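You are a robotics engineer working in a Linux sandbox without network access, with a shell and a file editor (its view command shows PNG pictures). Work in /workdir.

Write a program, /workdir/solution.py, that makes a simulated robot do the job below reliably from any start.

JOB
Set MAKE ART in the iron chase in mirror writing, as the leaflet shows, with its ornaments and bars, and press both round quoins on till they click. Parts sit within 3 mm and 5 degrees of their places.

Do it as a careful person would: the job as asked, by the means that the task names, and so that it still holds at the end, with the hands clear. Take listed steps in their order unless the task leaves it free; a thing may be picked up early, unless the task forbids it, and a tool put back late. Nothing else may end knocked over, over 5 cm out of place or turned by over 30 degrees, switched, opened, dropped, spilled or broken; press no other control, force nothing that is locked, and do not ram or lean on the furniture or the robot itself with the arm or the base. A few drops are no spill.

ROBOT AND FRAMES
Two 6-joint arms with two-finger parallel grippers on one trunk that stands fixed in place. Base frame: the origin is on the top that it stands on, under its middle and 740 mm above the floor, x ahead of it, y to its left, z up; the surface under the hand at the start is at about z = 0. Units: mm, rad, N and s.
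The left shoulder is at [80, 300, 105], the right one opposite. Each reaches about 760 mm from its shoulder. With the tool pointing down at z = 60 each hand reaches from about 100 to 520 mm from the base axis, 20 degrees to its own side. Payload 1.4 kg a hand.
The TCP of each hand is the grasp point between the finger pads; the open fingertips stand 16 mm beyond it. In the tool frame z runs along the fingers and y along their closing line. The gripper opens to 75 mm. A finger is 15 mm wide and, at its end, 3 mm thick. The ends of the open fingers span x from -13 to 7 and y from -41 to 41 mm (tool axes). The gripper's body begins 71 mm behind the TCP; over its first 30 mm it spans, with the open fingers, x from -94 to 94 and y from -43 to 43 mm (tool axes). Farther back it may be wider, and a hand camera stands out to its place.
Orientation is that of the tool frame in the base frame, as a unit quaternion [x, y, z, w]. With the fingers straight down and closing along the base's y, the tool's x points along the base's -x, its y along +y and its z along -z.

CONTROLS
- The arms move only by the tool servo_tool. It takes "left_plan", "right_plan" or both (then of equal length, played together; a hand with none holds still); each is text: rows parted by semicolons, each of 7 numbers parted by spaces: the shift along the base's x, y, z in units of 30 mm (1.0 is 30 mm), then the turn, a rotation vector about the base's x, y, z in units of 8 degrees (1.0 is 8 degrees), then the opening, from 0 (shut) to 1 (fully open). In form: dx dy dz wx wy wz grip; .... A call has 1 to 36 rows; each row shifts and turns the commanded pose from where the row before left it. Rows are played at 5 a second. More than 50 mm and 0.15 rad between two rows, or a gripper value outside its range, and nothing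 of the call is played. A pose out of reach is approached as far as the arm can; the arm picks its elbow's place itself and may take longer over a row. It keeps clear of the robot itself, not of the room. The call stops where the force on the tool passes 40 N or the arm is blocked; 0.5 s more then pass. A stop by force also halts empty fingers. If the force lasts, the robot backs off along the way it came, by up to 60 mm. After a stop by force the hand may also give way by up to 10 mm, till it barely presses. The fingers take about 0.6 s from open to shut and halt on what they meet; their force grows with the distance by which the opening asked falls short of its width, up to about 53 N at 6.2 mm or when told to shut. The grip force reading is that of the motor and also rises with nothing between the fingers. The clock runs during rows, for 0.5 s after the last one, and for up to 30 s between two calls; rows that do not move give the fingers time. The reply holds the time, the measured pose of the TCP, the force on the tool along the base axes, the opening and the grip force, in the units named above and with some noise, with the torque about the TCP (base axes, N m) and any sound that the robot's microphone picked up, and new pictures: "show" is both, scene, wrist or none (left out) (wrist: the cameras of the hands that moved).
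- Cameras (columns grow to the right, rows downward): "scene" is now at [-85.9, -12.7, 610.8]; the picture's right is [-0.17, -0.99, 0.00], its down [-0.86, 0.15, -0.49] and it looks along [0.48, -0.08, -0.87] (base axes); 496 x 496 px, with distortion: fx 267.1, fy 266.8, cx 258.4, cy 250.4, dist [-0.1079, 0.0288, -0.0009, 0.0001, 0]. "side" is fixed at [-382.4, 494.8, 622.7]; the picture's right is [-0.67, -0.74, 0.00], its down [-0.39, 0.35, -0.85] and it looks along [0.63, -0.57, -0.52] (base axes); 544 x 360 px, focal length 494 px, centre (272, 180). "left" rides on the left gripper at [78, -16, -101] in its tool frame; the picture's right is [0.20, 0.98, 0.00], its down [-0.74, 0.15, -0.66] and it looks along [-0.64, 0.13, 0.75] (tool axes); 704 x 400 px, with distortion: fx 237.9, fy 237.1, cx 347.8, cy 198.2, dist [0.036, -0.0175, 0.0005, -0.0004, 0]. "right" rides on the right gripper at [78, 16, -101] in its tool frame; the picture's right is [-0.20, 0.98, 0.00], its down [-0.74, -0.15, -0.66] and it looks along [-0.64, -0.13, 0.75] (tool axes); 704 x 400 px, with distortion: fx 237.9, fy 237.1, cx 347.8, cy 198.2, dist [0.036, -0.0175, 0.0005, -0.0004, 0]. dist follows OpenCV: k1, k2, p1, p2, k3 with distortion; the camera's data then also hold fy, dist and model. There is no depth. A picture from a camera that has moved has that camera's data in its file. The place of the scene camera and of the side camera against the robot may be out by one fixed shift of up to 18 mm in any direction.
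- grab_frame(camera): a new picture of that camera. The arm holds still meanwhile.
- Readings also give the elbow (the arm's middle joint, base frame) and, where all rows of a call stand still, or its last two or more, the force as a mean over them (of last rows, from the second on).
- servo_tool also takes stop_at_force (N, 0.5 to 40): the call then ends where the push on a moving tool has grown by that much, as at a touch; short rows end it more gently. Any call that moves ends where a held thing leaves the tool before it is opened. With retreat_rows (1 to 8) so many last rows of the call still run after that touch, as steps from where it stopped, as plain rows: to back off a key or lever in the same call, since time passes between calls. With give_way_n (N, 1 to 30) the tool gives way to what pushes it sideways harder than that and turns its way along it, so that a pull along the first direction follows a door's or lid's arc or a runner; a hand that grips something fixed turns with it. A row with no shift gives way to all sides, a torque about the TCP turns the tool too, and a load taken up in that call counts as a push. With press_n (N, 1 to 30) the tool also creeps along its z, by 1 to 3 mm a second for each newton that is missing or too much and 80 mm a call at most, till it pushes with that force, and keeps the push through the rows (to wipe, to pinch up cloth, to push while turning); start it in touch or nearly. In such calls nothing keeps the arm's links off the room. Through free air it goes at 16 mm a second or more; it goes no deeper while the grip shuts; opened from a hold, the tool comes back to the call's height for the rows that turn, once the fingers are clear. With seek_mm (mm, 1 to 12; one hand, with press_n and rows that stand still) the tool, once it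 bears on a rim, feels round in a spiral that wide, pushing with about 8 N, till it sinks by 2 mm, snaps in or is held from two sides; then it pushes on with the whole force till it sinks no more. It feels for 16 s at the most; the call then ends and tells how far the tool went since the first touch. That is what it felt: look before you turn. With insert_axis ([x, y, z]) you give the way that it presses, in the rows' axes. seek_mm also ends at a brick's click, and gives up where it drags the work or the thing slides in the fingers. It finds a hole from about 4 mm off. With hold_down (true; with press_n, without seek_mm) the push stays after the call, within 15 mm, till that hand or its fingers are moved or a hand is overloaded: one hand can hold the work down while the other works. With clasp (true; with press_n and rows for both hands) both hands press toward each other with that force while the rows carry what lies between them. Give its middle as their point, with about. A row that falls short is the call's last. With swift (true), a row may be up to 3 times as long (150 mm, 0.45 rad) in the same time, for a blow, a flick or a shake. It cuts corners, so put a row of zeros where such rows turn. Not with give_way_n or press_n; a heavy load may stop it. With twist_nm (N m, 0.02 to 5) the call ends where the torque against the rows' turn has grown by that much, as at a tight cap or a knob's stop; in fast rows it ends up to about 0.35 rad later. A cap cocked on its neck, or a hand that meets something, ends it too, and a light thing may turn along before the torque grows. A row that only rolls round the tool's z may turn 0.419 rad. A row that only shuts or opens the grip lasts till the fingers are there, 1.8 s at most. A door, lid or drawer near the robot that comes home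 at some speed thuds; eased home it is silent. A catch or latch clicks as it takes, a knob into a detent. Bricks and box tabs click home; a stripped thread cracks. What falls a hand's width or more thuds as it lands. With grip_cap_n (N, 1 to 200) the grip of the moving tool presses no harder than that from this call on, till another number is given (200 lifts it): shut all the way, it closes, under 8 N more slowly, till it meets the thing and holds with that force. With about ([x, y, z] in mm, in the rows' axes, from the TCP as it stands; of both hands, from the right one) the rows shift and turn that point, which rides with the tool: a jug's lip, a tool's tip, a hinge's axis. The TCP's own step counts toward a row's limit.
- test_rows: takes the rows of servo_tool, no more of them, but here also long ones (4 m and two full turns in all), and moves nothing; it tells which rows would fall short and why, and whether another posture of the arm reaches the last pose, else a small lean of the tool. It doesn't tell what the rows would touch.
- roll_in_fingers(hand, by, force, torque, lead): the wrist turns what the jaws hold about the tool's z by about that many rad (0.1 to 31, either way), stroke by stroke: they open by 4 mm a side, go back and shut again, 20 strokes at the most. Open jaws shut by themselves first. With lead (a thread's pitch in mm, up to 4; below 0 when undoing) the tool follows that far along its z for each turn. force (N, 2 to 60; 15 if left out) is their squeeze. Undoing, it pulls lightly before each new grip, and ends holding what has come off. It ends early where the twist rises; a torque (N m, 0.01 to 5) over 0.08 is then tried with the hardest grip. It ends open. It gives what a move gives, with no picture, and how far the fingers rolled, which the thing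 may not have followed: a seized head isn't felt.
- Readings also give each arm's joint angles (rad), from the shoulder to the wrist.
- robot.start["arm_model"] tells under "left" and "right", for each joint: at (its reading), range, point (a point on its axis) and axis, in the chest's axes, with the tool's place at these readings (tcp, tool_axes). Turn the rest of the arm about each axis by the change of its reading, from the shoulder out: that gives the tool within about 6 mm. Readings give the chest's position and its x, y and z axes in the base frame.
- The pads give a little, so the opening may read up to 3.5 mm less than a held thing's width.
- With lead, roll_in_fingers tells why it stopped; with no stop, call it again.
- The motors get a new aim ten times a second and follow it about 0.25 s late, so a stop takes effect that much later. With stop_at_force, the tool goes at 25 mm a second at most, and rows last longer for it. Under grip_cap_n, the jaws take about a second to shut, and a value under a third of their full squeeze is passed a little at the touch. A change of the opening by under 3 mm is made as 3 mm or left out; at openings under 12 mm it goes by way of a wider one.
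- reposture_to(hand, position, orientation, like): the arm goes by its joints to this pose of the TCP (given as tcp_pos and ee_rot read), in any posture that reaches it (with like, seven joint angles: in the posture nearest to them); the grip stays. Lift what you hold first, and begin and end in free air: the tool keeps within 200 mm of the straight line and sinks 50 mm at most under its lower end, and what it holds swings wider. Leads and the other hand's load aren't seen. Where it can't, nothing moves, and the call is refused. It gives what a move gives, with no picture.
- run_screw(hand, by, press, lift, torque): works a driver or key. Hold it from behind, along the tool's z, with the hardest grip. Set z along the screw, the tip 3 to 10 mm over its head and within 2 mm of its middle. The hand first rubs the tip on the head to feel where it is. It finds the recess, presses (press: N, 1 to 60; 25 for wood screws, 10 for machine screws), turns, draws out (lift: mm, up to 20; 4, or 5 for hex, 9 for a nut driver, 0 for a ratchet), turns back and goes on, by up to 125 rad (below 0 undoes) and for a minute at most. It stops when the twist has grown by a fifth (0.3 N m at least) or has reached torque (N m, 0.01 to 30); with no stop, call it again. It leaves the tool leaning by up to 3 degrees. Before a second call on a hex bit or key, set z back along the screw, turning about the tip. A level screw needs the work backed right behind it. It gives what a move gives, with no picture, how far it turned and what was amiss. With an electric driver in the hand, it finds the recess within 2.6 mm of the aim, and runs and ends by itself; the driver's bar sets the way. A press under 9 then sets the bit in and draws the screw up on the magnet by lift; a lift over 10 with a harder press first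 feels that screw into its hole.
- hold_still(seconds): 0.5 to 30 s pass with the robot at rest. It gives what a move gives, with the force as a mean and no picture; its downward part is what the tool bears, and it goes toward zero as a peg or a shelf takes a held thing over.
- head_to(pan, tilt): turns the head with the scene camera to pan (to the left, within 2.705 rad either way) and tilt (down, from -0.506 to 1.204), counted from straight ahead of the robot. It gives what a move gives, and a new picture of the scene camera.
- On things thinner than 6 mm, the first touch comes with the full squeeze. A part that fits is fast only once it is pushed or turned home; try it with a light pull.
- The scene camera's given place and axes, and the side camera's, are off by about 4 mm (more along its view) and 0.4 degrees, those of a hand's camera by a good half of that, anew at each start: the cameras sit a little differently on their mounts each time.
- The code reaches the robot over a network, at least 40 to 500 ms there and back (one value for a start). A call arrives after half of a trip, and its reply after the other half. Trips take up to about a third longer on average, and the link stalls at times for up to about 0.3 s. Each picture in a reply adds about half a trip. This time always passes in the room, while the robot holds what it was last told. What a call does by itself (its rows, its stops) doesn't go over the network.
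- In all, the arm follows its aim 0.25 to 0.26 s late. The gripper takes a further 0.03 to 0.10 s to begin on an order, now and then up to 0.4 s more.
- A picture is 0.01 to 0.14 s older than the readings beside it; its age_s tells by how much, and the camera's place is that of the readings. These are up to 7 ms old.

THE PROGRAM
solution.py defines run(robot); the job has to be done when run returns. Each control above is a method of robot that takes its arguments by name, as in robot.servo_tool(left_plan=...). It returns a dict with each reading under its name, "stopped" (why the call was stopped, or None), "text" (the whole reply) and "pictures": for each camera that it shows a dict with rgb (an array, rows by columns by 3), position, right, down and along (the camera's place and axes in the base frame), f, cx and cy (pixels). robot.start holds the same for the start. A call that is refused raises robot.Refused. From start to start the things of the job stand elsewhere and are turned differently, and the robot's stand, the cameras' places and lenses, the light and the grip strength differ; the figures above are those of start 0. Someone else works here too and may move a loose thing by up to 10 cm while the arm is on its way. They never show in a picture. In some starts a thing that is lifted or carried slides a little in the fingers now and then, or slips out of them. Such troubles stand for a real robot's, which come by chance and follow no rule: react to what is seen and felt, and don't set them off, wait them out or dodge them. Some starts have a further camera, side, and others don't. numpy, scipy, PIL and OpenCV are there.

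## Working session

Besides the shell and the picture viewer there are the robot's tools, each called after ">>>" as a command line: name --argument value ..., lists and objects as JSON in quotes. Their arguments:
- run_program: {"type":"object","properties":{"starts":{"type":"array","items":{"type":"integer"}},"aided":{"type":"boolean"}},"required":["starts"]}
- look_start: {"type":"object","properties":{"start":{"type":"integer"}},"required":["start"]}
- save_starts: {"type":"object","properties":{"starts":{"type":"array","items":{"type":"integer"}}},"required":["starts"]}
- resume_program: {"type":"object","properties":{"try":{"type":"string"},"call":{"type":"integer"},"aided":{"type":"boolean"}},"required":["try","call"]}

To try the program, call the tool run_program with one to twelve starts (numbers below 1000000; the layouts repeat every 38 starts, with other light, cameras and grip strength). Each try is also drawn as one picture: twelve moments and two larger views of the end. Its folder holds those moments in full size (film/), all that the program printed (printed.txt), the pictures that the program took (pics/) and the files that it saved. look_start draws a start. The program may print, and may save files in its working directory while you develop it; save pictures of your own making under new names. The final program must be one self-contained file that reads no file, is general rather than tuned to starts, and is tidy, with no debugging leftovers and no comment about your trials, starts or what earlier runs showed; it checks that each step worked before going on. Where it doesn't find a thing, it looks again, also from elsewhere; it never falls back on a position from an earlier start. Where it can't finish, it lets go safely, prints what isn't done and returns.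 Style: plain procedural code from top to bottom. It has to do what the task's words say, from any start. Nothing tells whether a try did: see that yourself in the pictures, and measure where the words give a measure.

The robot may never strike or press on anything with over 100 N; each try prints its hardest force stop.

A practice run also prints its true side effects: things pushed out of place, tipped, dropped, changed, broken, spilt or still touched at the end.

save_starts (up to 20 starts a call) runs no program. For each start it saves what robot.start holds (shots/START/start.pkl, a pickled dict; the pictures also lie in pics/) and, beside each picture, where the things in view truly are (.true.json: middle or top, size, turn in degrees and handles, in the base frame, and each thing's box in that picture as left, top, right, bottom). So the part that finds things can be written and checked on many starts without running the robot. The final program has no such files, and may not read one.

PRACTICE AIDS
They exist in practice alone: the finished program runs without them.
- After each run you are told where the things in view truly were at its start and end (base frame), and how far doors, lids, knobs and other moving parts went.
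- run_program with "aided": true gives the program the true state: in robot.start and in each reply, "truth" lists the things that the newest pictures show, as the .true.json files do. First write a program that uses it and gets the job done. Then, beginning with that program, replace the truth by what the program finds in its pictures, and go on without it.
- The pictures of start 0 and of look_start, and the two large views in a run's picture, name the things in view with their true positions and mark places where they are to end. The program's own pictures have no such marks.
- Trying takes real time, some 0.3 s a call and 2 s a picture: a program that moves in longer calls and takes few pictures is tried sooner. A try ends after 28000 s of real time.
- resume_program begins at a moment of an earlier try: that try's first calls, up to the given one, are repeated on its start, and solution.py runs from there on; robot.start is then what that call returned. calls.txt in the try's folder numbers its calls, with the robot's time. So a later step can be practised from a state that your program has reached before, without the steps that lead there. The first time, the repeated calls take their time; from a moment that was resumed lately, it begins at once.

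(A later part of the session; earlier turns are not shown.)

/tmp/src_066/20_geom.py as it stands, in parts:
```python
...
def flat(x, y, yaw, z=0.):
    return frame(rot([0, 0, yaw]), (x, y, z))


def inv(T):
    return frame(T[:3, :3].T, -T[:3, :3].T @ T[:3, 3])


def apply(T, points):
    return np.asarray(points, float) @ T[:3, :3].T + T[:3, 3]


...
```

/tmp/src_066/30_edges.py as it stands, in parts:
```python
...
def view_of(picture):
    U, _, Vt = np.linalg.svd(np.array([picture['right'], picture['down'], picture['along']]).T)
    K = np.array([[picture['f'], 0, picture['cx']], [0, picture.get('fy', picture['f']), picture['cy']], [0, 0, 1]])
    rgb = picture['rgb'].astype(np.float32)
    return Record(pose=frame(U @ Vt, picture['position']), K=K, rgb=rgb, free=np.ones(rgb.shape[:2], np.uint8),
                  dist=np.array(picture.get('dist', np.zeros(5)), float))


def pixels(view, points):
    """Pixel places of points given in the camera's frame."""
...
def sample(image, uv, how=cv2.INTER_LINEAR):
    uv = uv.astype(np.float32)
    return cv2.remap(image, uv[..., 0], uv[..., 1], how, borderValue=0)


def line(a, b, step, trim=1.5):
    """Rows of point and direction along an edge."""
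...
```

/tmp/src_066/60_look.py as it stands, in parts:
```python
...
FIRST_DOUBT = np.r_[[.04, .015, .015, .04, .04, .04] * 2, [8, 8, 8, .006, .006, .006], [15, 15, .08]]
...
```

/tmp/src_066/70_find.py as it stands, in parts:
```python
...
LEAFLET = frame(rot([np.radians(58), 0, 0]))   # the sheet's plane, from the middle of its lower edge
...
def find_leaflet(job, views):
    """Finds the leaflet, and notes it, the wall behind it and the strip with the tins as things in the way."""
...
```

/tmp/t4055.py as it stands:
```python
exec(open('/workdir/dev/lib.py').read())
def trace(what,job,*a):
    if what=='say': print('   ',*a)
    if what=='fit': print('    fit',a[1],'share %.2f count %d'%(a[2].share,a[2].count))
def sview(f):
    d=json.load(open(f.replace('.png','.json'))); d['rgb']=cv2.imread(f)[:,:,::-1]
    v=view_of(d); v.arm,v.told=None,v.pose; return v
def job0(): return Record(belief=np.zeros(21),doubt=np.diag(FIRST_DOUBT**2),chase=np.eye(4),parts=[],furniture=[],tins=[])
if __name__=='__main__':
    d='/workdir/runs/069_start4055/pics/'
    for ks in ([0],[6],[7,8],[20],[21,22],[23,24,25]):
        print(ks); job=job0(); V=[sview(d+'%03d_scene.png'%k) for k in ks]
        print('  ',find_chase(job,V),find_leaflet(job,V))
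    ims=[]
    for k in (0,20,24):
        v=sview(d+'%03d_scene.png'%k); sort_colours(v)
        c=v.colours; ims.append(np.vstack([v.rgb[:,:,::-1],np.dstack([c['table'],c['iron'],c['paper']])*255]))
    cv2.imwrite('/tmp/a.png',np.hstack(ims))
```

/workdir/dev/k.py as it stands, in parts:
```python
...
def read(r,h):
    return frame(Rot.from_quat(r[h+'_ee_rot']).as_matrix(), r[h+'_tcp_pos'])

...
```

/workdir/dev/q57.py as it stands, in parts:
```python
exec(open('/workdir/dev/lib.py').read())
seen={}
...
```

View /workdir/runs/069_start4060/film.png

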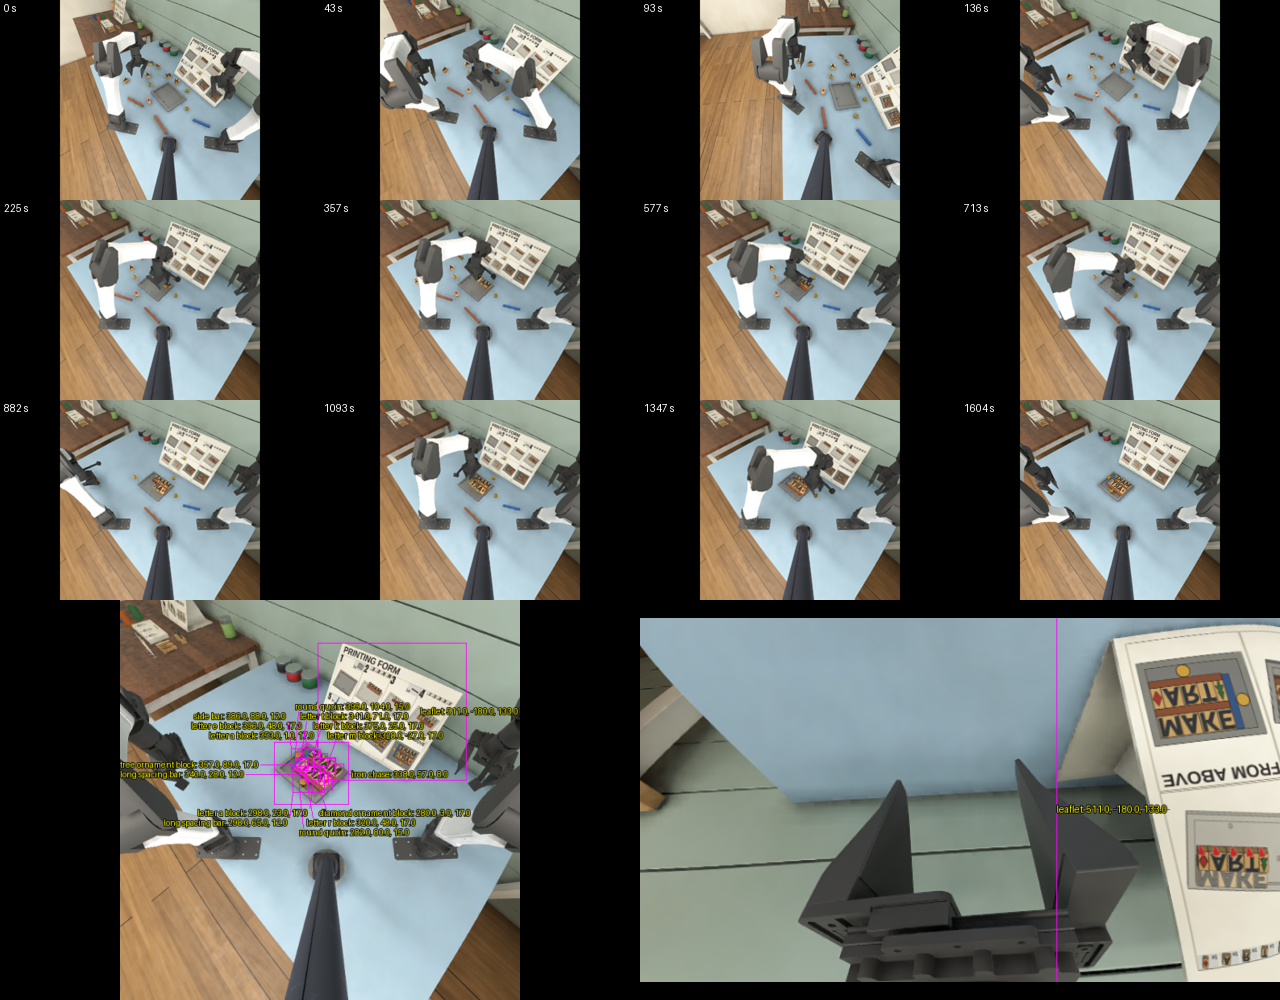

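```bash
cd /workdir; ls runs/069_start4060/pics | grep scene.png | tr '\n' ' '; head -30 runs/069_start4060/calls.txt | tr '\n' ';'; echo; cat > /tmp/t4060.py <<'E'
exec(open('/tmp/t4055.py').read().split("if __name__")[0])
d='/workdir/runs/069_start4060/pics/'
ims=[]
for f in sorted(glob.glob(d+'*scene.png')):
    print(f); job=job0(); v=sview(f); find_leaflet(job,[v]); ims.append(cv2.imread(f))
cv2.imwrite('/tmp/a.png',np.hstack(ims[:3]))
E
python3 /tmp/t4060.py; cat src/50_move.py
```

```text
000_scene.png 013_scene.png 061_scene.png 062_scene.png 063_scene.png 1 0.8 s test_rows;2 1.1 s test_rows;3 4.7 s servo_tool;4 6.4 s servo_tool;5 6.6 s grab_frame;6 7.1 s test_rows;7 7.4 s test_rows;8 10.8 s servo_tool;9 12.3 s servo_tool;10 12.6 s grab_frame;11 14.1 s head_to;12 15.9 s test_rows;13 16.1 s test_rows;14 18.1 s servo_tool;15 18.8 s test_rows;16 19.5 s test_rows;17 19.8 s test_rows;18 25.7 s servo_tool;19 26.7 s servo_tool;20 30.9 s servo_tool;21 31.9 s servo_tool;22 38.0 s servo_tool;23 39.0 s servo_tool;24 43.3 s servo_tool;25 44.3 s servo_tool;26 47.6 s servo_tool;27 48.6 s servo_tool;28 49.5 s test_rows;29 49.8 s test_rows;30 50.1 s test_rows;
/workdir/runs/069_start4060/pics/000_scene.png
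    leaflet found [464.02 -98.71  -2.3 ] 1.0369804
/workdir/runs/069_start4060/pics/013_scene.png
    leaflet found [ 449.39 -120.21   -2.22] 1.1599005
/workdir/runs/069_start4060/pics/061_scene.png
    leaflet found [ 452.63 -120.13   -2.23] 0.8724185
/workdir/runs/069_start4060/pics/062_scene.png
    leaflet found [ 450.48 -118.22   -2.22] 1.239494
/workdir/runs/069_start4060/pics/063_scene.png
    leaflet found [ 448.82 -126.86   -2.26] 1.1374077
# ---------------------------------------------------------------- moving an arm

def read_joints(hand, reply):
    return ik(hand, frame(Rotation.from_quat(reply[hand + '_ee_rot']).as_matrix(), reply[hand + '_tcp_pos']))


def new_arm(hand, reply):
    """q is the joints' reading, aim their command, and play what the links lag behind the reading. troubles are
    postures in which a step went wrong, and levels are points of the table as this arm has measured them."""
    q, first = read_joints(hand, reply), 6 * HANDS.index(hand)
    return Record(hand=hand, slots=slice(first, first + 6), q=q, aim=q.copy(), play=np.zeros(6),
                  mount=frame(rot(MOUNT[hand][0]), MOUNT[hand][1]), opening=reply[hand + '_opening'],
                  asked=75., load=None, troubles=[], levels=[], parked=False, rest=.6 * np.sign(BASE[hand][1]))


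def true_joints(job, arm):
    return arm.q + job.belief[arm.slots] + arm.play


def tool_pose(job, arm):
    return fk(arm.hand, true_joints(job, arm))


def lose(job, part, pose, why='lost sight of the %s'):
    """Forgets a part that may not be where it was thought to be, and notes where to look for it."""
    job.parts = [other for other in job.parts if other is not part]
    job.lost_at = pose[:3, 3] * (1, 1, 0)
    job.lost_kinds.add(part.kind)
    for arm in job.arms.values():
        if arm.load is part:
            arm.load = None
    raise Setback(why % part.kind)


def rows_for(hand, a, b):
    step = twist_between(fk(hand, a), fk(hand, b))
    return int(max(np.linalg.norm(step[:3]) / 38, np.linalg.norm(step[3:]) / .125)) + 1


def rows_through(arm, commands):
    """The plan that takes the arm's command through these joint angles, one row for each."""
    poses = [fk(arm.hand, q) for q in [arm.aim, *commands]]
    rows = [np.r_[(b[:3, 3] - a[:3, 3]) / 30, np.degrees(turn_of(b[:3, :3] @ a[:3, :3].T)) / 8, arm.asked / 75]
            for a, b in zip(poses, poses[1:])]
    return {arm.hand + '_plan': '; '.join(' '.join('%.5f' % value for value in row) for row in rows)}


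def playable(job, arm, commands):
    """How many of these joint commands the robot would play before the arm came too near to its own body."""
    places = np.array([fk(arm.hand, q)[:3, 3] for q in commands])
    if np.abs(np.subtract(commands, arm.aim)).max() == 0 or distances(places, robot_boxes()).min() > 170:
        return len(commands)
    short = re.search(r'fall short: row (\d+)', job.robot.test_rows(**rows_through(arm, commands))['text'])
    return int(short[1]) - 1 if short else len(commands)


def send(job, arm, commands, still=2, **options):
    """Plays one row for each of the joint commands, then rows that stand still, and takes the readings."""
    stops = [arm.aim] + [np.clip(q, JOINT_LOW, JOINT_HIGH) for q in commands]
    commands = [q for a, b in zip(stops, stops[1:]) for q in np.linspace(a, b, rows_for(arm.hand, a, b) + 1)[1:]]
    commands += [stops[-1]] * still
    while commands:
        batch, commands = commands[:36], commands[36:]
        count = playable(job, arm, batch)
        barred, batch = count < len(batch), batch[:count] or [arm.aim]
        reply = job.robot.servo_tool(**rows_through(arm, batch), **options)
        q = read_joints(arm.hand, reply)
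        arm.play = np.clip(arm.play - q + arm.q, -BACKLASH, BACKLASH)
        arm.q, arm.opening, arm.parked = q, reply[arm.hand + '_opening'], False
        arm.aim, cut_short = q if reply['stopped'] else batch[-1], 'out of reach' in reply['text']
        if cut_short:   # the robot's command stays where the arm got to
            arm.aim = q + np.clip(arm.aim - q, *friction(arm, q))
        trace('send', job, arm, reply)  #D
        if barred: trace('say', job, 'BARRED', count)  #D
        job.clicked |= re.search('heard:.*(snap|click)', reply['text']) is not None
        reply['stopped'] = reply['stopped'] or barred or cut_short
        if reply['stopped']:
            break
    if arm.load is not None and arm.asked == 0:
        if reply['stopped'] and still > 1:
            send(job, arm, [], still=1)
        if arm.opening < arm.load.width - 7:
            job.fallen = arm.load.kind
            lose(job, arm.load, tool_pose(job, arm), 'the %s slipped out of the fingers')
    return reply


def friction(arm, q):
    return FRICTION + PER_REACH * np.linalg.norm(fk(arm.hand, q)[:2, 3] - BASE[arm.hand][:2])


def follow(job, arm, path, ease_off=True):
    """Takes the arm through true joint angles, with commands that make up for friction and backlash.
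    ease_off first takes back what the command lies beyond something that the hand has met."""
    here, play, lead, commands = true_joints(job, arm), arm.play, arm.aim - arm.q, []
    if ease_off:
        lead = np.clip(lead, *1.5 * friction(arm, here))
    for q in path:
        step, (back, forth) = q - here, friction(arm, q)
        moving = np.abs(step) > (.0008, .001, .0015, .0015, .002, .003)
        needed = np.where(step > 0, np.maximum(forth, lead - step / 2), np.minimum(back, lead - step / 2))
        lead, play = np.where(moving, needed, lead), np.where(moving, -np.sign(step) * BACKLASH, play)
        if not commands:
            commands.append(here - job.belief[arm.slots] - play + lead)
        here = np.where(moving, q, here)
        commands.append(here - job.belief[arm.slots] - play + lead)
    return send(job, arm, commands)


def runs_free(arm):
    """Notes that the hand touches nothing, so that the command can't lie much beyond the friction."""
    lead, band = arm.aim - arm.q, friction(arm, arm.q)
    arm.aim = arm.q + np.clip(.8 * lead + .2 * np.clip(lead, *band), *2.5 * band)


def slacken(job, arm):
    """Puts the command of each joint in the middle of its friction, where the joint holds best."""
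    send(job, arm, [arm.q + friction(arm, arm.q).mean(0)])


def straight(hand, start, goal, step):
    """Joint angles along the straight line between two poses of the tool, so many mm apart."""
    way, turn = goal[:3, 3] - start[:3, 3], turn_of(goal[:3, :3] @ start[:3, :3].T)
    count = int(max(np.linalg.norm(way) / step, np.linalg.norm(turn) / .06)) + 1
    return list(ik(hand, np.array([frame(rot(turn * share) @ start[:3, :3], start[:3, 3] + way * share)
                                   for share in np.linspace(0, 1, count + 1)[1:]])))


def glide(job, arm, goal, step=8., ease_off=True):
    return follow(job, arm, straight(arm.hand, tool_pose(job, arm), goal, step), ease_off)


def fine_joints(hand, q, goal, slack=0.):
    """Joint angles that give the fingertips their place and turn in goal while base and elbow stay as in q, and
    the shoulder too if that leaves the height within slack. The hand tilts a little, but as friction holds those
    joints fast, the move ends more exactly than one of all joints."""
    for which in (WRIST, WRIST + SHOULDER):
        found = q.copy()
        for _ in range(4):
            pose, origins, axes = chain(hand, found)
            tip = apply(pose, TIP)
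            off = np.r_[turn_of(goal[:3, :3] @ pose[:3, :3].T)[2], apply(goal, TIP) - tip]
            slopes = np.c_[axes[:, 2], np.cross(axes, tip - origins)][which, :len(which)]
            found[which] += np.clip(np.linalg.solve(slopes.T, off[:len(which)]), -.2, .2)
        if abs(off[3]) < slack:
            break
    return found


def above(arm, goal, up):
    """The pose so far over the goal from which a fine move gets there without a tilt."""
    return fk(arm.hand, fine_joints(arm.hand, ik(arm.hand, goal), raised(goal, up)))


def creep(job, arm, goal, which=SHOULDER + WRIST, slack=0., ease_off=True):
    """Makes a fine move, or only the share that some joints have in it."""
    here = true_joints(job, arm)
    there = np.where(np.isin(range(6), which), fine_joints(arm.hand, here, goal, slack), here)
    rows = int(np.linalg.norm((fk(arm.hand, there) - fk(arm.hand, here))[:3, 3]) / 4) + 1
    return follow(job, arm, np.linspace(here, there, rows + 1)[1:], ease_off)


def miss(job, arm, goal):
    """How far the fingertips are from a pose, sideways and upward. A turn counts as it shows 50 mm away."""
    pose = tool_pose(job, arm)
    off, turn = apply(pose, TIP) - apply(goal, TIP), turn_of(pose[:3, :3] @ goal[:3, :3].T)
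    return max(np.linalg.norm(off[:2]), 50 * abs(turn[2])), off[2]


def settle(job, arm, goal, within, slack=2.5):
    """Moves the tool to a pose and corrects it by the readings. Tells whether it got there or met something."""
    for attempt in range(6):
        aside, over = miss(job, arm, goal)
        fine = fine_joints(arm.hand, true_joints(job, arm), goal, slack)
        near = np.linalg.norm(twist_between(goal, fk(arm.hand, fine))[3:]) < .03 + .008 * attempt
        trace('settle', job, arm, attempt, aside, over, near)  #D
        if near and aside < within + .3 * attempt and abs(over) < slack + .2 * attempt:
            return True
        if attempt == 5 or attempt > 0 and over > slack + (6.5 if attempt == 1 else 2.5):
            trace('say', job, 'BLOCKED' if attempt < 5 else 'UNSETTLED', aside, over)  #D
            return aside < within + 3 and abs(over) < slack + 2.5
        if near:
            reply = creep(job, arm, goal, slack=slack, ease_off=attempt == 0)
        else:
            reply = glide(job, arm, goal, ease_off=attempt == 0)
        if reply['stopped']:
            return False


def lead_for(hand, q, point, force):
    """How far the commands must lie beyond the joints for a point of the tool to push with a force."""
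    pose, origins, axes = chain(hand, q)
    return np.cross(axes, apply(pose, point) - origins) @ force / STIFFNESS


def bear(job, arm, point, force):
    """Pushes with a point of the tool with a force, given along the base's axes, and eases off again."""
    lead = lead_for(arm.hand, true_joints(job, arm), point, force)
    ramp = list(np.linspace(0, 1, int(np.linalg.norm(force) / 3) + 4)[1:])
    rest = arm.q + np.clip(arm.aim - arm.q, *friction(arm, arm.q))
    if send(job, arm, [rest + share * lead for share in ramp + [1] * 4 + ramp[::-2]] + [arm.q])['stopped']:
        send(job, arm, np.linspace(arm.aim, arm.q, 5)[1:])


def set_opening(job, arm, opening):
    arm.asked = float(np.clip(opening, 0, 75))
    return send(job, arm, [], still=4)


def balls_of(arm):
    balls = hand_balls(arm.hand, max(arm.opening, arm.asked))
    return balls if arm.load is None else np.vstack([balls, part_balls(arm.load.kind, arm.load.in_hand)])


def swing(hand, start, goal, balls):
    """Poses from start to goal, even in the joints and in the height of the hand's lowest point."""
    q0, q1 = ik(hand, start), ik(hand, goal)
    coarse = [fk(hand, q) for q in np.linspace(q0, q1, 7)]
    need = max(max(np.linalg.norm(d[:3]) / 30, np.linalg.norm(d[3:]) / .115)
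               for d in map(twist_between, coarse, coarse[1:]))
    count = int(6 * need) + 1
    heights = np.linspace(lowest(start, balls), lowest(goal, balls), count + 1)
    poses = [fk(hand, q) for q in np.linspace(q0, q1, count + 1)]
    return [raised(T, height - lowest(T, balls)) for T, height in zip(poses, heights)][1:]


def drawn_in(hand, pose, balls, radius, height):
    """The pose pulled toward the arm's foot, with the hand's lowest point at a height."""
    wrist = apply(pose, WRIST_AT) - BASE[hand]
    inward = wrist[:2] * min(0, radius / np.linalg.norm(wrist[:2]) - 1)
    return shift(*inward, height - lowest(pose, balls)) @ pose


def folded(arm, yaw, height=35., lean=.2):
    return tool(BASE[arm.hand] + rot([0, 0, yaw]) @ (185, 0, height), yaw, lean)


def find_route(job, arm, goal, beyond=()):
    """Joint angles that take the hand over the things on the table and round the tall ones, or None.
    The robot must allow them, and the joint angles beyond as well."""
    start, balls = tool_pose(job, arm), balls_of(arm)
    berths = [(boxes, min(wanted, clearance([start, goal], balls, boxes) - 1))
              for boxes, wanted in [(obstacles(job, arm), 8), (job.tins, 8)] + [([b], 28) for b in job.furniture]]
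    wrist_berth = min(22, wrist_room(job, arm.hand, [start, goal]).min() - 1)
    routes = [[]] + [[drawn_in(arm.hand, T, balls, radius, height) for T in ends]
                     for height in (45, 80, 130) for radius in (600, 380, 320, 260, 200)
                     for ends in ([start], [goal], [start, goal])]
    routes += [[folded(arm, ik(arm.hand, T)[0], *high) for T in (start, goal)] for high in ((120, .5), (260, 1.1))]
    best, found = -.7, None
    for route in routes:
        stops = [start] + route + [goal]
        poses = [T for a, b in zip(stops, stops[1:]) for T in swing(arm.hand, a, b, balls)]
        if not reachable(job, arm, poses, .01).all():
            continue
        spare = min((clearance(poses, balls, boxes) - berth) / max(berth, 8) for boxes, berth in berths)
        spare = min(spare, (wrist_room(job, arm.hand, poses).min() - wrist_berth) / 22)
        if spare > best:
            joints = list(ik(arm.hand, np.array(poses)))
            some = joints[::-1 - len(joints) // 28][::-1]
            count = playable(job, arm, np.array(some + list(beyond)) - job.belief[arm.slots])
            if count == len(some) + len(beyond):
                best, found = spare, joints
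            if best >= 0 or len(some) - 1 <= count < len(some) + len(beyond):
                break
    trace('travel', job, arm, best, [round(berth) for _, berth in berths], route)  #D
    return found


def travel(job, arm, goal):
    """Takes the hand to a pose by a clear route. Tells whether it got there."""
    joints = find_route(job, arm, goal)
    if joints is None:
        return False
    joints = [true_joints(job, arm)] + joints
    eased = [np.mean(joints[:2], 0)] + joints[1:-1] + [np.mean(joints[-2:], 0), joints[-1]]
    arrived = not follow(job, arm, eased)['stopped'] and np.abs(miss(job, arm, goal)).max() < 15
    if arrived:
        runs_free(arm)
    return arrived


def rise(job, arm, height=40.):
    """Lifts the hand straight up till its lowest point is at that height, at first by a fine move."""
    for short in (2, 6):
        here, pose = true_joints(job, arm), tool_pose(job, arm)
        lift = height - lowest(pose, balls_of(arm))
        if lift > short:
            far = lift > 18 and reachable(job, arm, [raised(pose, lift)], .01)[0]
            first = fine_joints(arm.hand, here, raised(pose, 15 if far else lift))
            rest = straight(arm.hand, fk(arm.hand, first), raised(pose, lift), 10) if far else []
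            if follow(job, arm, list(np.linspace(here, first, 4)[1:]) + rest)['stopped']:
                outward = rot([0, 0, here[0]]) @ (4 * short, 0, 0)
                glide(job, arm, shift(*outward) @ raised(pose, lift))


def park(job, arm):
    """Folds an arm away to its own side."""
    if arm.parked:
        return
    rise(job, arm)
    side, balls = np.sign(BASE[arm.hand][1]), balls_of(arm)
    for need in (45, 20):
        for yaw in side * np.array([.6, .9, .3, 1.2, 1.5, 0]):
            goal = folded(arm, yaw)
            if clearance([goal], balls, obstacles(job)) > need and travel(job, arm, goal):
                arm.parked, arm.rest = True, yaw
                return
    raise GiveUp('the %s arm finds no way to its resting place' % arm.hand)


def other_hand(hand):
    return HANDS[1 - HANDS.index(hand)]


def use(job, hand):
    """The arm to work with, once the other one is out of the way."""
    park(job, job.arms[other_hand(hand)])
    job.hand = hand
    return job.arms[hand]
```

View /tmp/a.png

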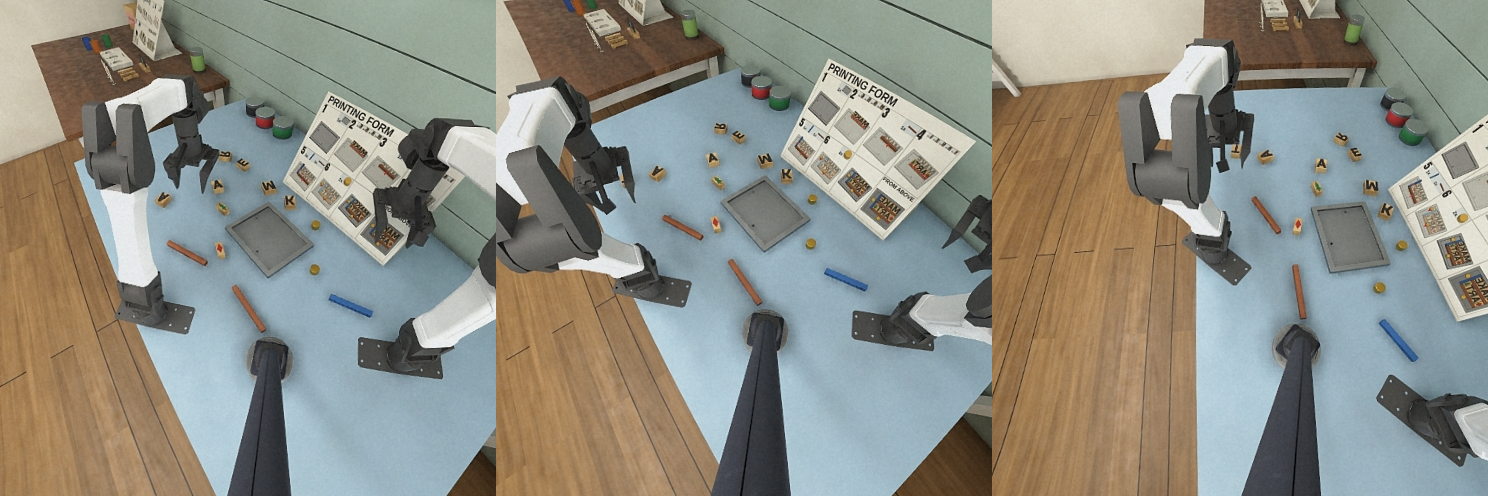

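```bash
cd /workdir; cat > /tmp/expo2.py <<'E'
import glob,cv2,numpy as np,re,os,pickle
seen={}
for d in sorted(glob.glob('/workdir/runs/*/pics'))+glob.glob('/workdir/shots/*/pics'):
    n=re.search(r'(\d+)/pics$',d).group(1)
    for c in ('scene','left','right'):
        fs=sorted(f for f in glob.glob(f'{d}/*_{c}.png') if 'mark' not in f)
        if not fs or ((n,c) in seen and seen[n,c][2]>=len(fs)): continue
        refs=[]
        for f in fs[::max(1,len(fs)//4)][:5]:
            im=cv2.imread(f)[::4,::4,::-1].astype(float); some=np.log(im.reshape(-1,3)+10)
            some=some[some[:,1]>np.percentile(some[:,1],90)-.6]; o=np.argsort(some[:,2]-some[:,0])
            refs.append(np.exp(np.median(some[o[int(.82*len(o)):int(.96*len(o))]],0))-10)
        seen[n,c]=(np.median(refs,0),d,len(fs))
pickle.dump(seen,open('/tmp/expo2.pkl','wb'))
for c in ('scene','left','right'):
    K=[k for k in seen if k[1]==c]; print(c,len(K),np.percentile([seen[k][0][0] for k in K],[0,5,50,95,100]))
    for k in sorted(K,key=lambda k:-seen[k][0][0])[:8]: print('  ',k,seen[k][0].round(),seen[k][1],seen[k][2])
    for k in sorted(K,key=lambda k:seen[k][0][0])[:2]: print('  ',k,seen[k][0].round(),seen[k][1],seen[k][2])
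E
time python3 /tmp/expo2.py; sed -n 185,204p src/70_find.py; sed -n 299,400p src/70_find.py; grep -n "'paper'\|'iron'\|'table'" src/*.py
```

```text
scene 235 [111.  130.  150.  176.9 237. ]
   ('4055', 'scene') [237. 255. 255.] /workdir/runs/069_start4055/pics 10
   ('2011', 'scene') [211. 240. 240.] /workdir/runs/036_start2011/pics 5
   ('3068', 'scene') [210. 248. 255.] /workdir/runs/059_start3068/pics 6
   ('25', 'scene') [202. 213. 212.] /workdir/runs/028_start25/pics 9
   ('2032', 'scene') [196. 227. 245.] /workdir/runs/041_start2032/pics 5
   ('2043', 'scene') [194. 230. 253.] /workdir/runs/048_start2043/pics 5
   ('33', 'scene') [188. 203. 211.] /workdir/runs/031_start33/pics 6
   ('3029', 'scene') [187. 211. 219.] /workdir/runs/054_start3029/pics 7
   ('13', 'scene') [111. 135. 146.] /workdir/runs/030_start13/pics 17
   ('3076', 'scene') [111. 136. 153.] /workdir/runs/065_start3076/pics 7
left 235 [ 91.   113.7  138.   164.65 191.  ]
   ('10', 'left') [191. 206. 207.] /workdir/runs/031_start10/pics 34
   ('3038', 'left') [179. 212. 234.] /workdir/runs/055_start3038/pics 10
   ('3031', 'left') [177. 199. 205.] /workdir/runs/056_start3031/pics 58
   ('7', 'left') [175. 203. 214.] /workdir/runs/031_start7/pics 27
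   ('3055', 'left') [174. 191. 198.] /workdir/runs/057_start3055/pics 7
   ('3064', 'left') [173. 197. 214.] /workdir/runs/059_start3064/pics 32
   ('33', 'left') [172. 194. 209.] /workdir/runs/047_start33/pics 22
   ('55', 'left') [169. 192. 193.] /workdir/runs/032_start55/pics 15
   ('4041', 'left') [ 91. 108. 116.] /workdir/runs/066_start4041/pics 95
   ('2020', 'left') [ 92. 109. 119.] /workdir/runs/037_start2020/pics 37
right 235 [ 96.5 117.  144.  172.  196. ]
   ('3046', 'right') [196. 220. 225.] /workdir/runs/055_start3046/pics 134
   ('74', 'right') [187. 215. 233.] /workdir/runs/034_start74/pics 20
   ('7', 'right') [186. 210. 219.] /workdir/runs/031_start7/pics 115
   ('6', 'right') [184. 215. 225.] /workdir/runs/030_start6/pics 117
   ('102', 'right') [184. 219. 237.] /workdir/runs/035_start102/pics 77
   ('64', 'right') [181. 213. 228.] /workdir/runs/032_start64/pics 75
   ('67', 'right') [179. 206. 233.] /workdir/runs/035_start67/pics 107
   ('18', 'right') [176. 197. 212.] /workdir/runs/005_start18/pics 41
   ('3034', 'right') [ 97. 116. 130.] /workdir/runs/054_start3034/pics 48
   ('3032', 'right') [103. 123. 135.] /workdir/runs/054_start3032/pics 119
def table_top(job):
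    """Which points of the ground lie on the table."""
    bare = cv2.morphologyEx(job.bare.astype(np.uint8), cv2.MORPH_OPEN, np.ones((5, 5), np.uint8))
    return cv2.fillConvexPoly(np.zeros_like(bare), cv2.convexHull(cv2.findNonZero(bare)), 1) > 0


def likeliest_lie(job, view, kind, near):
    """The block or quoin, whichever way up, that best explains a patch of colour about a point; or None.
    That can only be told from well above."""
    slant, best, found = (.95, 0., None) if kind == 'quoin' else (1.2, 1.08, None)
    if np.linalg.norm(view.pose[:2, 3] - near[:2]) > slant * view.pose[2, 3]:
        return None
    middle, level = np.array([0, 0, SIZE[kind][2] / 2]), level_at(job, view.arm, near)
    colour, third = ('quoin', (0, 0, 0)) if kind == 'quoin' else ('block', (0, np.pi / 2, 0))
    rims = part_balls(kind, np.eye(4))[::2, :3] - middle
    for turn in ((np.pi, 0, 0), (np.pi / 2, 0, 0), third):
        lie = grounded(kind, rot(turn), (0, 0, level))
        inner, outer = [apply(lie, middle + rims * (1 + by / np.array(SIZE[kind]))) for by in (-5, 7)]
        place, score = search_flat(
            lambda poses: shown_share([view], poses, inner, colour) - .6 * shown_share([view], poses, outer, colour),
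def lacking(job):
    """The kinds of which fewer parts are known than the form needs."""
    kinds = [place[0] for place in PLACES]
    return [kind for kind in SIZE if sum(part.kind == kind for part in job.parts) < kinds.count(kind)]


def search_table(job, turn):
    """Looks for the parts that are lacking: first where the scene camera shows colour, then where it shows nothing.
    turn is the side from which the hands look."""
    for arm in job.arms.values():
        park(job, arm)
    job.bare[:] = False
    interest = np.ones(job.bare.shape, np.float32)
    for view in scene_views(job, (.7, -.7, 0)):
        note_ground(job, view)
        coloured = sum(colour_at(view, GROUND + (0, 0, 12), 'block', 'long bar', 'side bar', 'quoin'))
        behind = hidden(view.pose[:3, 3], GROUND.reshape(-1, 3), job.furniture).reshape(coloured.shape)
        interest = np.maximum(interest, 300 * coloured * ~behind * (cv2.blur(coloured, (11, 11)) < .4))
    nearness = {hand: np.linalg.norm(GROUND[..., :2] - BASE[hand][:2], axis=2) for hand in HANDS}
    interest *= table_top(job) & (np.minimum(*nearness.values()) < 680) & (GROUND[..., 0] > -50)
    for _ in range(40):
        interest[job.bare & (interest <= 1) | (distances(GROUND + (0, 0, 8), obstacles(job)) < 16)] = 0
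        dense = cv2.GaussianBlur(interest, (0, 0), 3.5)
        if not lacking(job) or dense.max() < .12:
            return
        cell = np.unravel_index(np.argmax(dense * (1 + 3 * (nearness[job.hand] < 420))), dense.shape)
        point = GROUND[cell]
        for hand in sorted(HANDS, key=lambda hand: nearness[hand][cell] - 60 * (hand == job.hand)):
            if look_pose(job, job.arms[hand], point, turn=turn) is not None:
                view = look_at(job, use(job, hand), point, turn=turn)
                if view is not None:
                    note_parts(job, view)
                    break
        interest[np.linalg.norm(GROUND - point, axis=2) < 50] = 0


src/70_find.py:16:    colours = {'table': (abs(warm) < .11) & (abs(red) < .1) & (light > -.8),
src/70_find.py:17:               'iron': (abs(warm - .23) < .12) & (abs(red - .13) < .07) & (light > -.8) & (light < .1),
src/70_find.py:18:               'paper': (abs(warm - .25) < .17) & ((red > .11) | (view.rgb[..., 0] > 240)) & (light > .05),
src/70_find.py:63:        lambda poses: shown_share(views, poses, rim, 'iron') + shown_share(views, poses, around, 'table')
src/70_find.py:64:        - shown_share(views, poses, np.vstack([rim, middle]), 'table'), (50, -500, 0), (600, 500, np.pi))
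src/70_find.py:95:        lambda poses: shown_share(views, poses, np.vstack([edge, within]), 'paper')
src/70_find.py:96:        - shown_share(views, poses, around, 'paper') - shown_share(views, poses, edge, 'table')
src/70_find.py:97:        + .4 * shown_share(views, poses, before, 'table'),
src/70_find.py:131:        for image in colour_at(view, grid, 'relief', 'table', 'seen', 'diamond', 'tree')]
src/70_find.py:182:    job.bare |= colour_at(view, GROUND, 'table')[0] > .9
real	0m50.212s
user	0m36.800s
sys	0m2.797s
```

```bash
cd /workdir; cat src/40_room.py; ls shots/0 shots/0/pics; python3 -c "
import json;print([x for x in json.load(open('/workdir/shots/4/pics/000_scene.true.json')) if 'leaf' in str(x) or 'chase' in str(x)])"
```

```text
# ---------------------------------------------------------------- room for the hand

def finger_points(opening):
    """Points all over both fingers, in the tool's frame."""
    points = []
    for height in (0, 2, 4, 7, 10, 13, 16, 19, 23, 28, 36, 46, 52, 59, 70):
        thick = np.interp(height, (0, 28.5, 62, 70), (3, 7.5, 21.4, 26))
        back = np.interp(height, (0, 8, 36, 46, 59, 70), (-2, -11, -37, -52, -80, -92))
        for x in np.linspace(back, 6.5, int(min((6.5 - back) / 4, 6)) + 2):
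            points += [(x, side * (opening / 2 + depth), 16 - height) for side in (-1, 1) for depth in (0, thick)]
    return np.array(points)


def hand_balls(hand, opening):
    """The hand and wrist as rows of centre and radius, in the tool's frame."""
    fingers = finger_points(opening)
    body = [(x, y, -87, 20) for x in (-74, -52, -30, -8) for y in (-44, -22, 0, 22, 44)]
    body += [(-44, 0, z, 42) for z in (-130, -165, -200, -240)]
    body += [(*MOUNT[hand][1], 18), (50, MOUNT[hand][1][1], -110, 14), (20, MOUNT[hand][1][1], -115, 14)]
    return np.vstack([np.c_[fingers, np.zeros(len(fingers))], body])


def part_balls(kind, pose):
    """Points on a part's lower and upper rim, as balls without radius."""
    x, y, z = np.array(SIZE[kind]) * (.5, .5, 1)
    rims = [circle(0, 0, h, x, 16) if kind == 'quoin' else outline(corners(x, y, h), 4) for h in (0, z)]
    points = np.vstack([rim[:, :3] for rim in rims] + ([] if kind == 'quoin' else [corners(x, y, 0)]))
    return np.c_[apply(pose, points), np.zeros(len(points))]


def middle_of(kind, pose):
    return apply(pose, (0, 0, SIZE[kind][2] / 2))


def toppled(part):
    return part.pose[2, 2] < .7


def grounded(kind, R, point=(0, 0, 0)):
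    """The pose of a part that is turned by R and touches the level of a point, with its middle over that point."""
    rims = part_balls(kind, np.eye(4))[:, :3] * (1, 1, GLYPH_TOP / BLOCK_TOP if kind in GLYPHS else 1)
    return frame(R, point - middle_of(kind, frame(R)) * (1, 1, 0) - (0, 0, (rims @ R[2]).min()))


def at_rest(kind, pose, level=0.):
    """The pose in which a part comes to lie on a level, on the side that is lowest now."""
    if pose[2, 2] > .7:
        return levelled(pose, level)
    up = pose[2, :3]
    side = up * (1, 1, 0) if kind == 'quoin' and abs(up[2]) < .7 else up * (np.abs(up) == np.abs(up).max())
    R = pose[:3, :3] @ rot(np.cross(side / np.linalg.norm(side), up))
    return grounded(kind, R, np.r_[middle_of(kind, pose)[:2], level])


def lie_of(part):
    """The pose of a part as it lies, without its place and its turn about the upright."""
    R = at_rest(part.kind, part.pose)[:3, :3]
    x, y, _ = R[:, 2 if abs(R[2, 2]) < .7 else 0]
    return grounded(part.kind, rot([0, 0, -np.arctan2(y, x)]) @ R)


def distances(points, boxes):
    """How far each point is from the nearest box; inside one it is below zero."""
    least = np.full(points.shape[:-1], np.inf)
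    for into, low, high in boxes:
        local = apply(into, points)
        beyond = np.maximum(low - local, local - high)
        least = np.minimum(least, np.linalg.norm(np.maximum(beyond, 0), axis=-1) + np.minimum(beyond.max(-1), 0))
    return least


def clearance(poses, balls, boxes):
    """The least distance between the boxes and the balls, carried to each of the poses."""
    return (distances(np.array([apply(T, balls[:, :3]) for T in poses]), boxes) - balls[:, 3]).min()


def lowest(pose, balls):
    return (apply(pose, balls[:, :3])[:, 2] - balls[:, 3]).min()


def robot_boxes():
    """The mast of the head, and the feet of the arms on their thin plates."""
    boxes = [box(flat(0, 0, yaw), (-52, -52, -50), (52, 22, 60)) for yaw in np.arange(8) * np.pi / 4]
    boxes.append(box(frame(rot([0, -.28, 0]), (0, 0, 40)), (-32, -32, 0), (32, 32, 600)))
    for hand in HANDS:
        foot = shift(*BASE[hand][:2], 0)
        boxes += [box(foot, (-52, -52, -50), (52, 52, 150)), box(foot, (-42, -105, -50), (42, 105, 3))]
    return boxes


def drawn_back(boxes, part):
    """The boxes, each made so much narrower that it is clear of a part which seems to reach into it."""
    rim = part_balls(part.kind, part.pose)[:, :3] * (1, 1, 0) - (0, 0, 25)
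    backs = [max(0., 5 - distances(rim, [one]).min()) * np.array([1, 1, 0]) for one in boxes]
    return [(into, low + back, high - back) for (into, low, high), back in zip(boxes, backs)]


def pose_of(job, part):
    return part.pose if part.seat is None else job.chase @ part.seat


def obstacles(job, arm=None, near=None, without=None):
    """Boxes for all that the arm's hand must not meet; with near, parts far from that point are left out."""
    boxes = drawn_back(robot_boxes(), without) if without is not None and without.seat is None else robot_boxes()
    boxes += job.furniture + chase_boxes(job.chase)[:4]
    boxes += [box(flat(*BASE[other.hand][:2], other.rest), (-170, -65, 125), (265, 65, 480))
              for other in job.arms.values() if arm is not None and other is not arm]
    boxes += [box(job.chase, (x - 3, y - 3, 0), (x + 3, y + 3, PIN_TOP)) for x, y in PINS]
    for part in job.parts:
        if part is without or part.held:
            continue
        pose = pose_of(job, part)
        if near is None or np.linalg.norm(pose[:2, 3] - near[:2]) < 220:
            into, low, high = part_box(part.kind, pose)
            boxes.append((into, low, high + (0, 0, 1.5 if part.kind in GLYPHS else 0)))
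    return boxes


def foot_room(hand, poses):
    """About how much nearer to the foot of an arm the robot would let this hand come, at each of the poses."""
    balls = np.array([(-20, 22, -54, 108), (-20, -22, -54, 108), (*MOUNT[hand][1], 76), (-2, 0, 6, 75)])
    points = np.einsum('pij,nj->pni', poses[:, :3, :3], balls[:, :3]) + poses[:, None, :3, 3]
    points -= np.where(points[..., 1:2] > 0, BASE['left'], BASE['right'])
    points[..., 2] = np.maximum(points[..., 2] - 19, 0)
    return (np.linalg.norm(points, axis=2) - balls[:, 3]).min(1)


def wrist_room(job, hand, poses):
    """How far the housing that stands out ahead of the wrist is from the leaflet and the wall, at each pose."""
    poses = np.array(poses)
    joints = ik(hand, poses)
    yaw, pitch = joints[:, 0], joints[:, 1:4].sum(1)
    ahead = np.c_[np.cos(yaw) * np.cos(pitch), np.sin(yaw) * np.cos(pitch), -np.sin(pitch)]
    return distances(poses[:, :3, :3] @ WRIST_AT + poses[:, :3, 3] + 50 * ahead, job.furniture) - 55


def reachable(job, arm, poses, margin=.04):
    poses = np.array(poses)
    return (joint_room(ik(arm.hand, poses) - job.belief[arm.slots]) > margin) & (foot_room(arm.hand, poses) > -20)


def raised(pose, by):
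    return shift(0, 0, by) @ pose


shots/0:
pics
start.pkl

shots/0/pics:
000_left.json
000_left.png
000_left.true.json
000_right.json
000_right.png
000_right.true.json
000_scene.json
000_scene.png
000_scene.true.json
000_side.json
000_side.png
000_side.true.json
[]
```

```bash
cd /workdir; python3 -c "
import json;print(json.load(open('/workdir/shots/3/pics/000_scene.true.json')))" | cut -c1-1500; cat > /tmp/rect.py <<'E'
exec(open('/tmp/t4055.py').read().split("if __name__")[0])
def rectified(v,place):
    g=np.stack(np.meshgrid(np.arange(-230.,231),np.arange(332.,-21,-1),0.),-1)[:,:,0]
    return sample(v.rgb,pixels(v,apply(inv(v.pose)@flat(*place)@LEAFLET,g)),cv2.INTER_CUBIC)[:,:,::-1]
def trace(what,job,*a):
    if what=='say': job.said=a
ims=[]
for f,pl in (('runs/069_start4060/pics/013_scene.png',None),('runs/069_start4061/pics/013_scene.png',None),('runs/069_start4059/pics/013_scene.png',None),('runs/069_start4055/pics/024_scene.png',(553.93,-75.85,-1.51)),('runs/069_start4057/pics/013_scene.png',None),('runs/069_start4053/pics/013_scene.png',None)):
    if not os.path.exists(f): f=sorted(glob.glob(os.path.dirname(f)+'/*scene.png'))[1]
    v=sview(f); job=job0()
    if pl is None: find_leaflet(job,[v]); pl=job.said[1]
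    im=np.ascontiguousarray(np.clip(rectified(v,pl),0,255).astype(np.uint8))
    for x in range(-200,201,50): cv2.line(im,(x+230,345),(x+230,352),(0,0,255)); cv2.putText(im,str(x),(x+218,343),0,.35,(0,0,255))
    for y in range(0,301,50): cv2.line(im,(0,332-y),(8,332-y),(0,0,255)); cv2.putText(im,str(y),(0,330-y),0,.35,(0,0,255))
    ims.append(im)
cv2.imwrite('/tmp/a.png',np.vstack([np.hstack(ims[:3]),np.hstack(ims[3:])]))
E
python3 /tmp/rect.py
```

```text
{'time_s': 0.0, 'things': [{'name': 'iron chase', 'centre': [313.0, 120.0, 8.0], 'size': [205.0, 168.0, 15.0], 'yaw': -6.0, 'tilt': 0, 'foot_top_z': [0.0, 15.0], 'box': [209, 237, 284, 308]}, {'name': 'letter m block', 'centre': [133.0, 421.0, 12.0], 'size': [40.0, 42.0, 23.0], 'yaw': 54.0, 'tilt': 0, 'foot_top_z': [0.0, 23.0]}, {'name': 'letter a block', 'centre': [322.0, 306.0, 12.0], 'size': [34.0, 42.0, 23.0], 'yaw': 92.0, 'tilt': 0, 'foot_top_z': [0.0, 23.0], 'box': [183, 249, 199, 264]}, {'name': 'letter k block', 'centre': [389.0, 465.0, 12.0], 'size': [33.0, 42.0, 23.0], 'yaw': 143.0, 'tilt': 0, 'foot_top_z': [0.0, 23.0], 'box': [147, 225, 163, 240]}, {'name': 'letter e block', 'centre': [487.0, 182.0, 12.0], 'size': [28.0, 42.0, 23.0], 'yaw': -19.0, 'tilt': 0, 'foot_top_z': [0.0, 23.0], 'box': [234, 217, 249, 231]}, {'name': 'diamond ornament block', 'centre': [150.0, 329.0, 12.0], 'size': [20.0, 42.0, 23.0], 'yaw': 103.0, 'tilt': 0, 'foot_top_z': [0.0, 23.0], 'box': [155, 295, 168, 314]}, {'name': 'letter a block', 'centre': [530.0, 404.0, 12.0], 'size': [34.0, 42.0, 23.0], 'yaw': 66.0, 'tilt': 0, 'foot_top_z': [0.0, 23.0], 'box': [179, 200, 194, 215]}, {'name': 'letter r block', 'centre': [93.0, 112.0, 12.0], 'size': [32.0, 42.0, 23.0], 'yaw': -9.0, 'tilt': 0, 'foot_top_z': [0.0, 23.0], 'box': [222, 331,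 243, 352]}, {'name': 'letter t block', 'centre': [314.0, 485.0, 12.0], 'size': [30.0, 42.0, 23.0], 'yaw': -51.0, 'tilt': 0, 'foot_top_z': [0.0, 23.0], 'box': [133,
```

View /tmp/a.png

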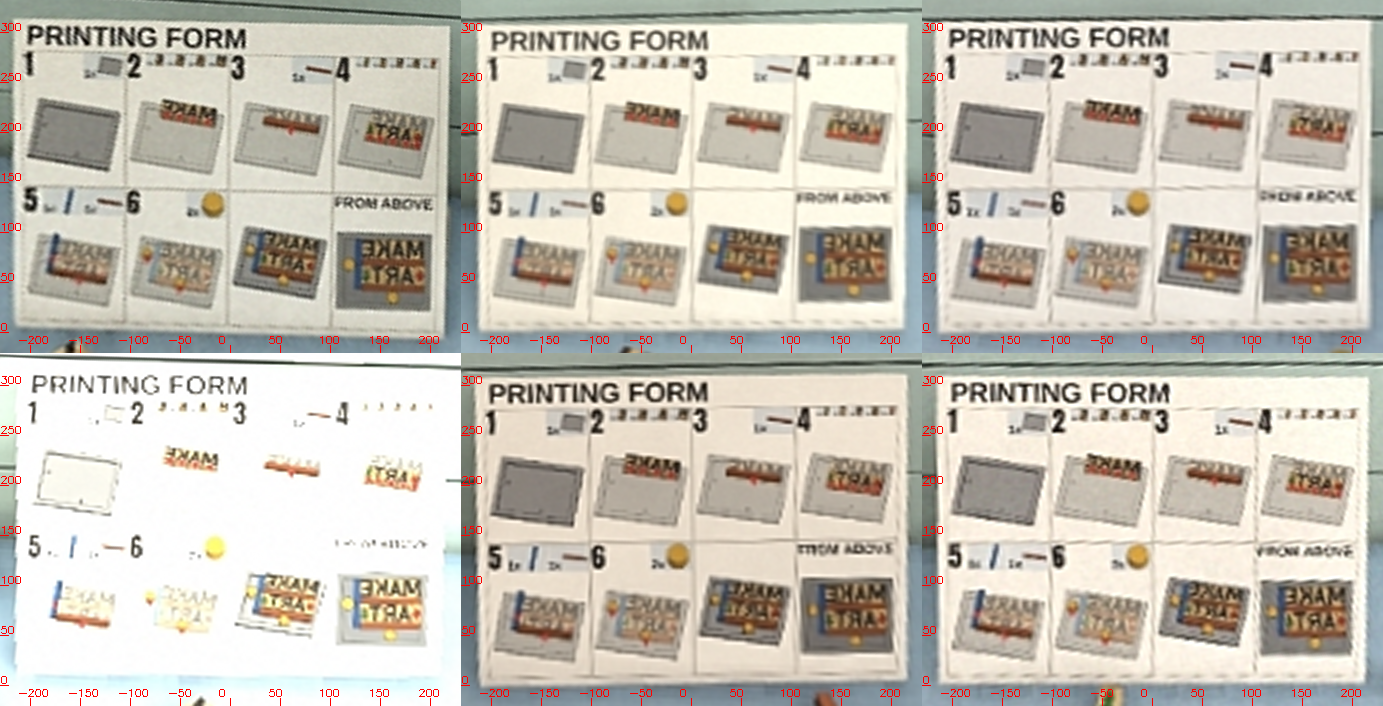

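```bash
cd /workdir; cat > dev/scenes.py <<'E'
exec(open('/workdir/dev/lib.py').read())
def sview(f,gain=1.):
    d=json.load(open(f.replace('.png','.json'))); d['rgb']=np.clip(cv2.imread(f)[:,:,::-1]*float(gain),0,255)
    v=view_of(d); v.arm,v.told=None,v.pose; return v
def job0(): return Record(belief=np.zeros(21),doubt=np.diag(FIRST_DOUBT**2),chase=np.eye(4),parts=[],furniture=[],tins=[])
def trace(what,job,*a):
    if what=='say' and job is not None: job.said=a
TRUE={}
for n in range(38):
    T={}
    for f in glob.glob(f'/workdir/shots/{n}/pics/*.true.json'):
        for t in json.load(open(f))['things']:
            if t['name'] in('leaflet','iron chase'): T[t['name']]=(*t['centre'][:2],np.radians(t['yaw']))
    TRUE[n]=T
EXPO=pickle.load(open('/tmp/expo2.pkl','rb'))
STARTS={}
for (n,c),(ref,d,k) in EXPO.items():
    if c=='scene':
        fs=sorted(glob.glob(d+'/*_scene.png'),key=lambda f:int(os.path.basename(f).split('_')[0]))
        STARTS[int(n)]=(ref,fs)
E
cat > /tmp/t1.py <<'E'
exec(open('/workdir/dev/scenes.py').read())
print([n for n in TRUE if 'leaflet' not in TRUE[n]], [n for n in TRUE if 'iron chase' not in TRUE[n]])
print(len(STARTS),sum(len(v[1])>1 for v in STARTS.values()))
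print([(n,[os.path.basename(f)[:3] for f in STARTS[n][1][:3]]) for n in list(STARTS)[::12]])
t=time.time(); job=job0(); find_leaflet(job,[sview(STARTS[4060][1][0])]); print(time.time()-t,job.said,TRUE[4060%38])
E
python3 /tmp/t1.py
```

```text
[0, 1, 2, 5, 8, 9, 13, 15, 16, 17, 18, 19, 21, 22, 24, 25, 26, 27, 28, 29, 30, 31, 35, 36] []
235 235
[(18, ['000', '005', '008']), (5, ['000', '008', '041']), (13, ['000', '013', '060']), (8, ['000', '013', '056']), (105, ['000', '013', '060']), (79, ['000', '013', '061']), (2010, ['000', '013', '060']), (2022, ['000', '013', '060']), (2035, ['000', '013', '074']), (2118, ['000', '013', '057']), (3012, ['000', '013', '058']), (3025, ['000', '013', '056']), (3037, ['000', '013', '058']), (3049, ['000', '013', '056']), (2047, ['000', '013', '056']), (3061, ['000', '013', '076']), (3081, ['000', '013', '058']), (4043, ['000', '013', '040']), (4032, ['000', '014', '062']), (4055, ['000', '006', '007'])]
0.7635250091552734 ('leaflet found', array([464.02, -98.71,  -2.3 ]), np.float32(1.0369804)) {'iron chase': (338.0, 57.0, np.float64(-2.303834612632515)), 'leaflet': (511.0, -175.0, np.float64(-2.2863813201125716))}
```

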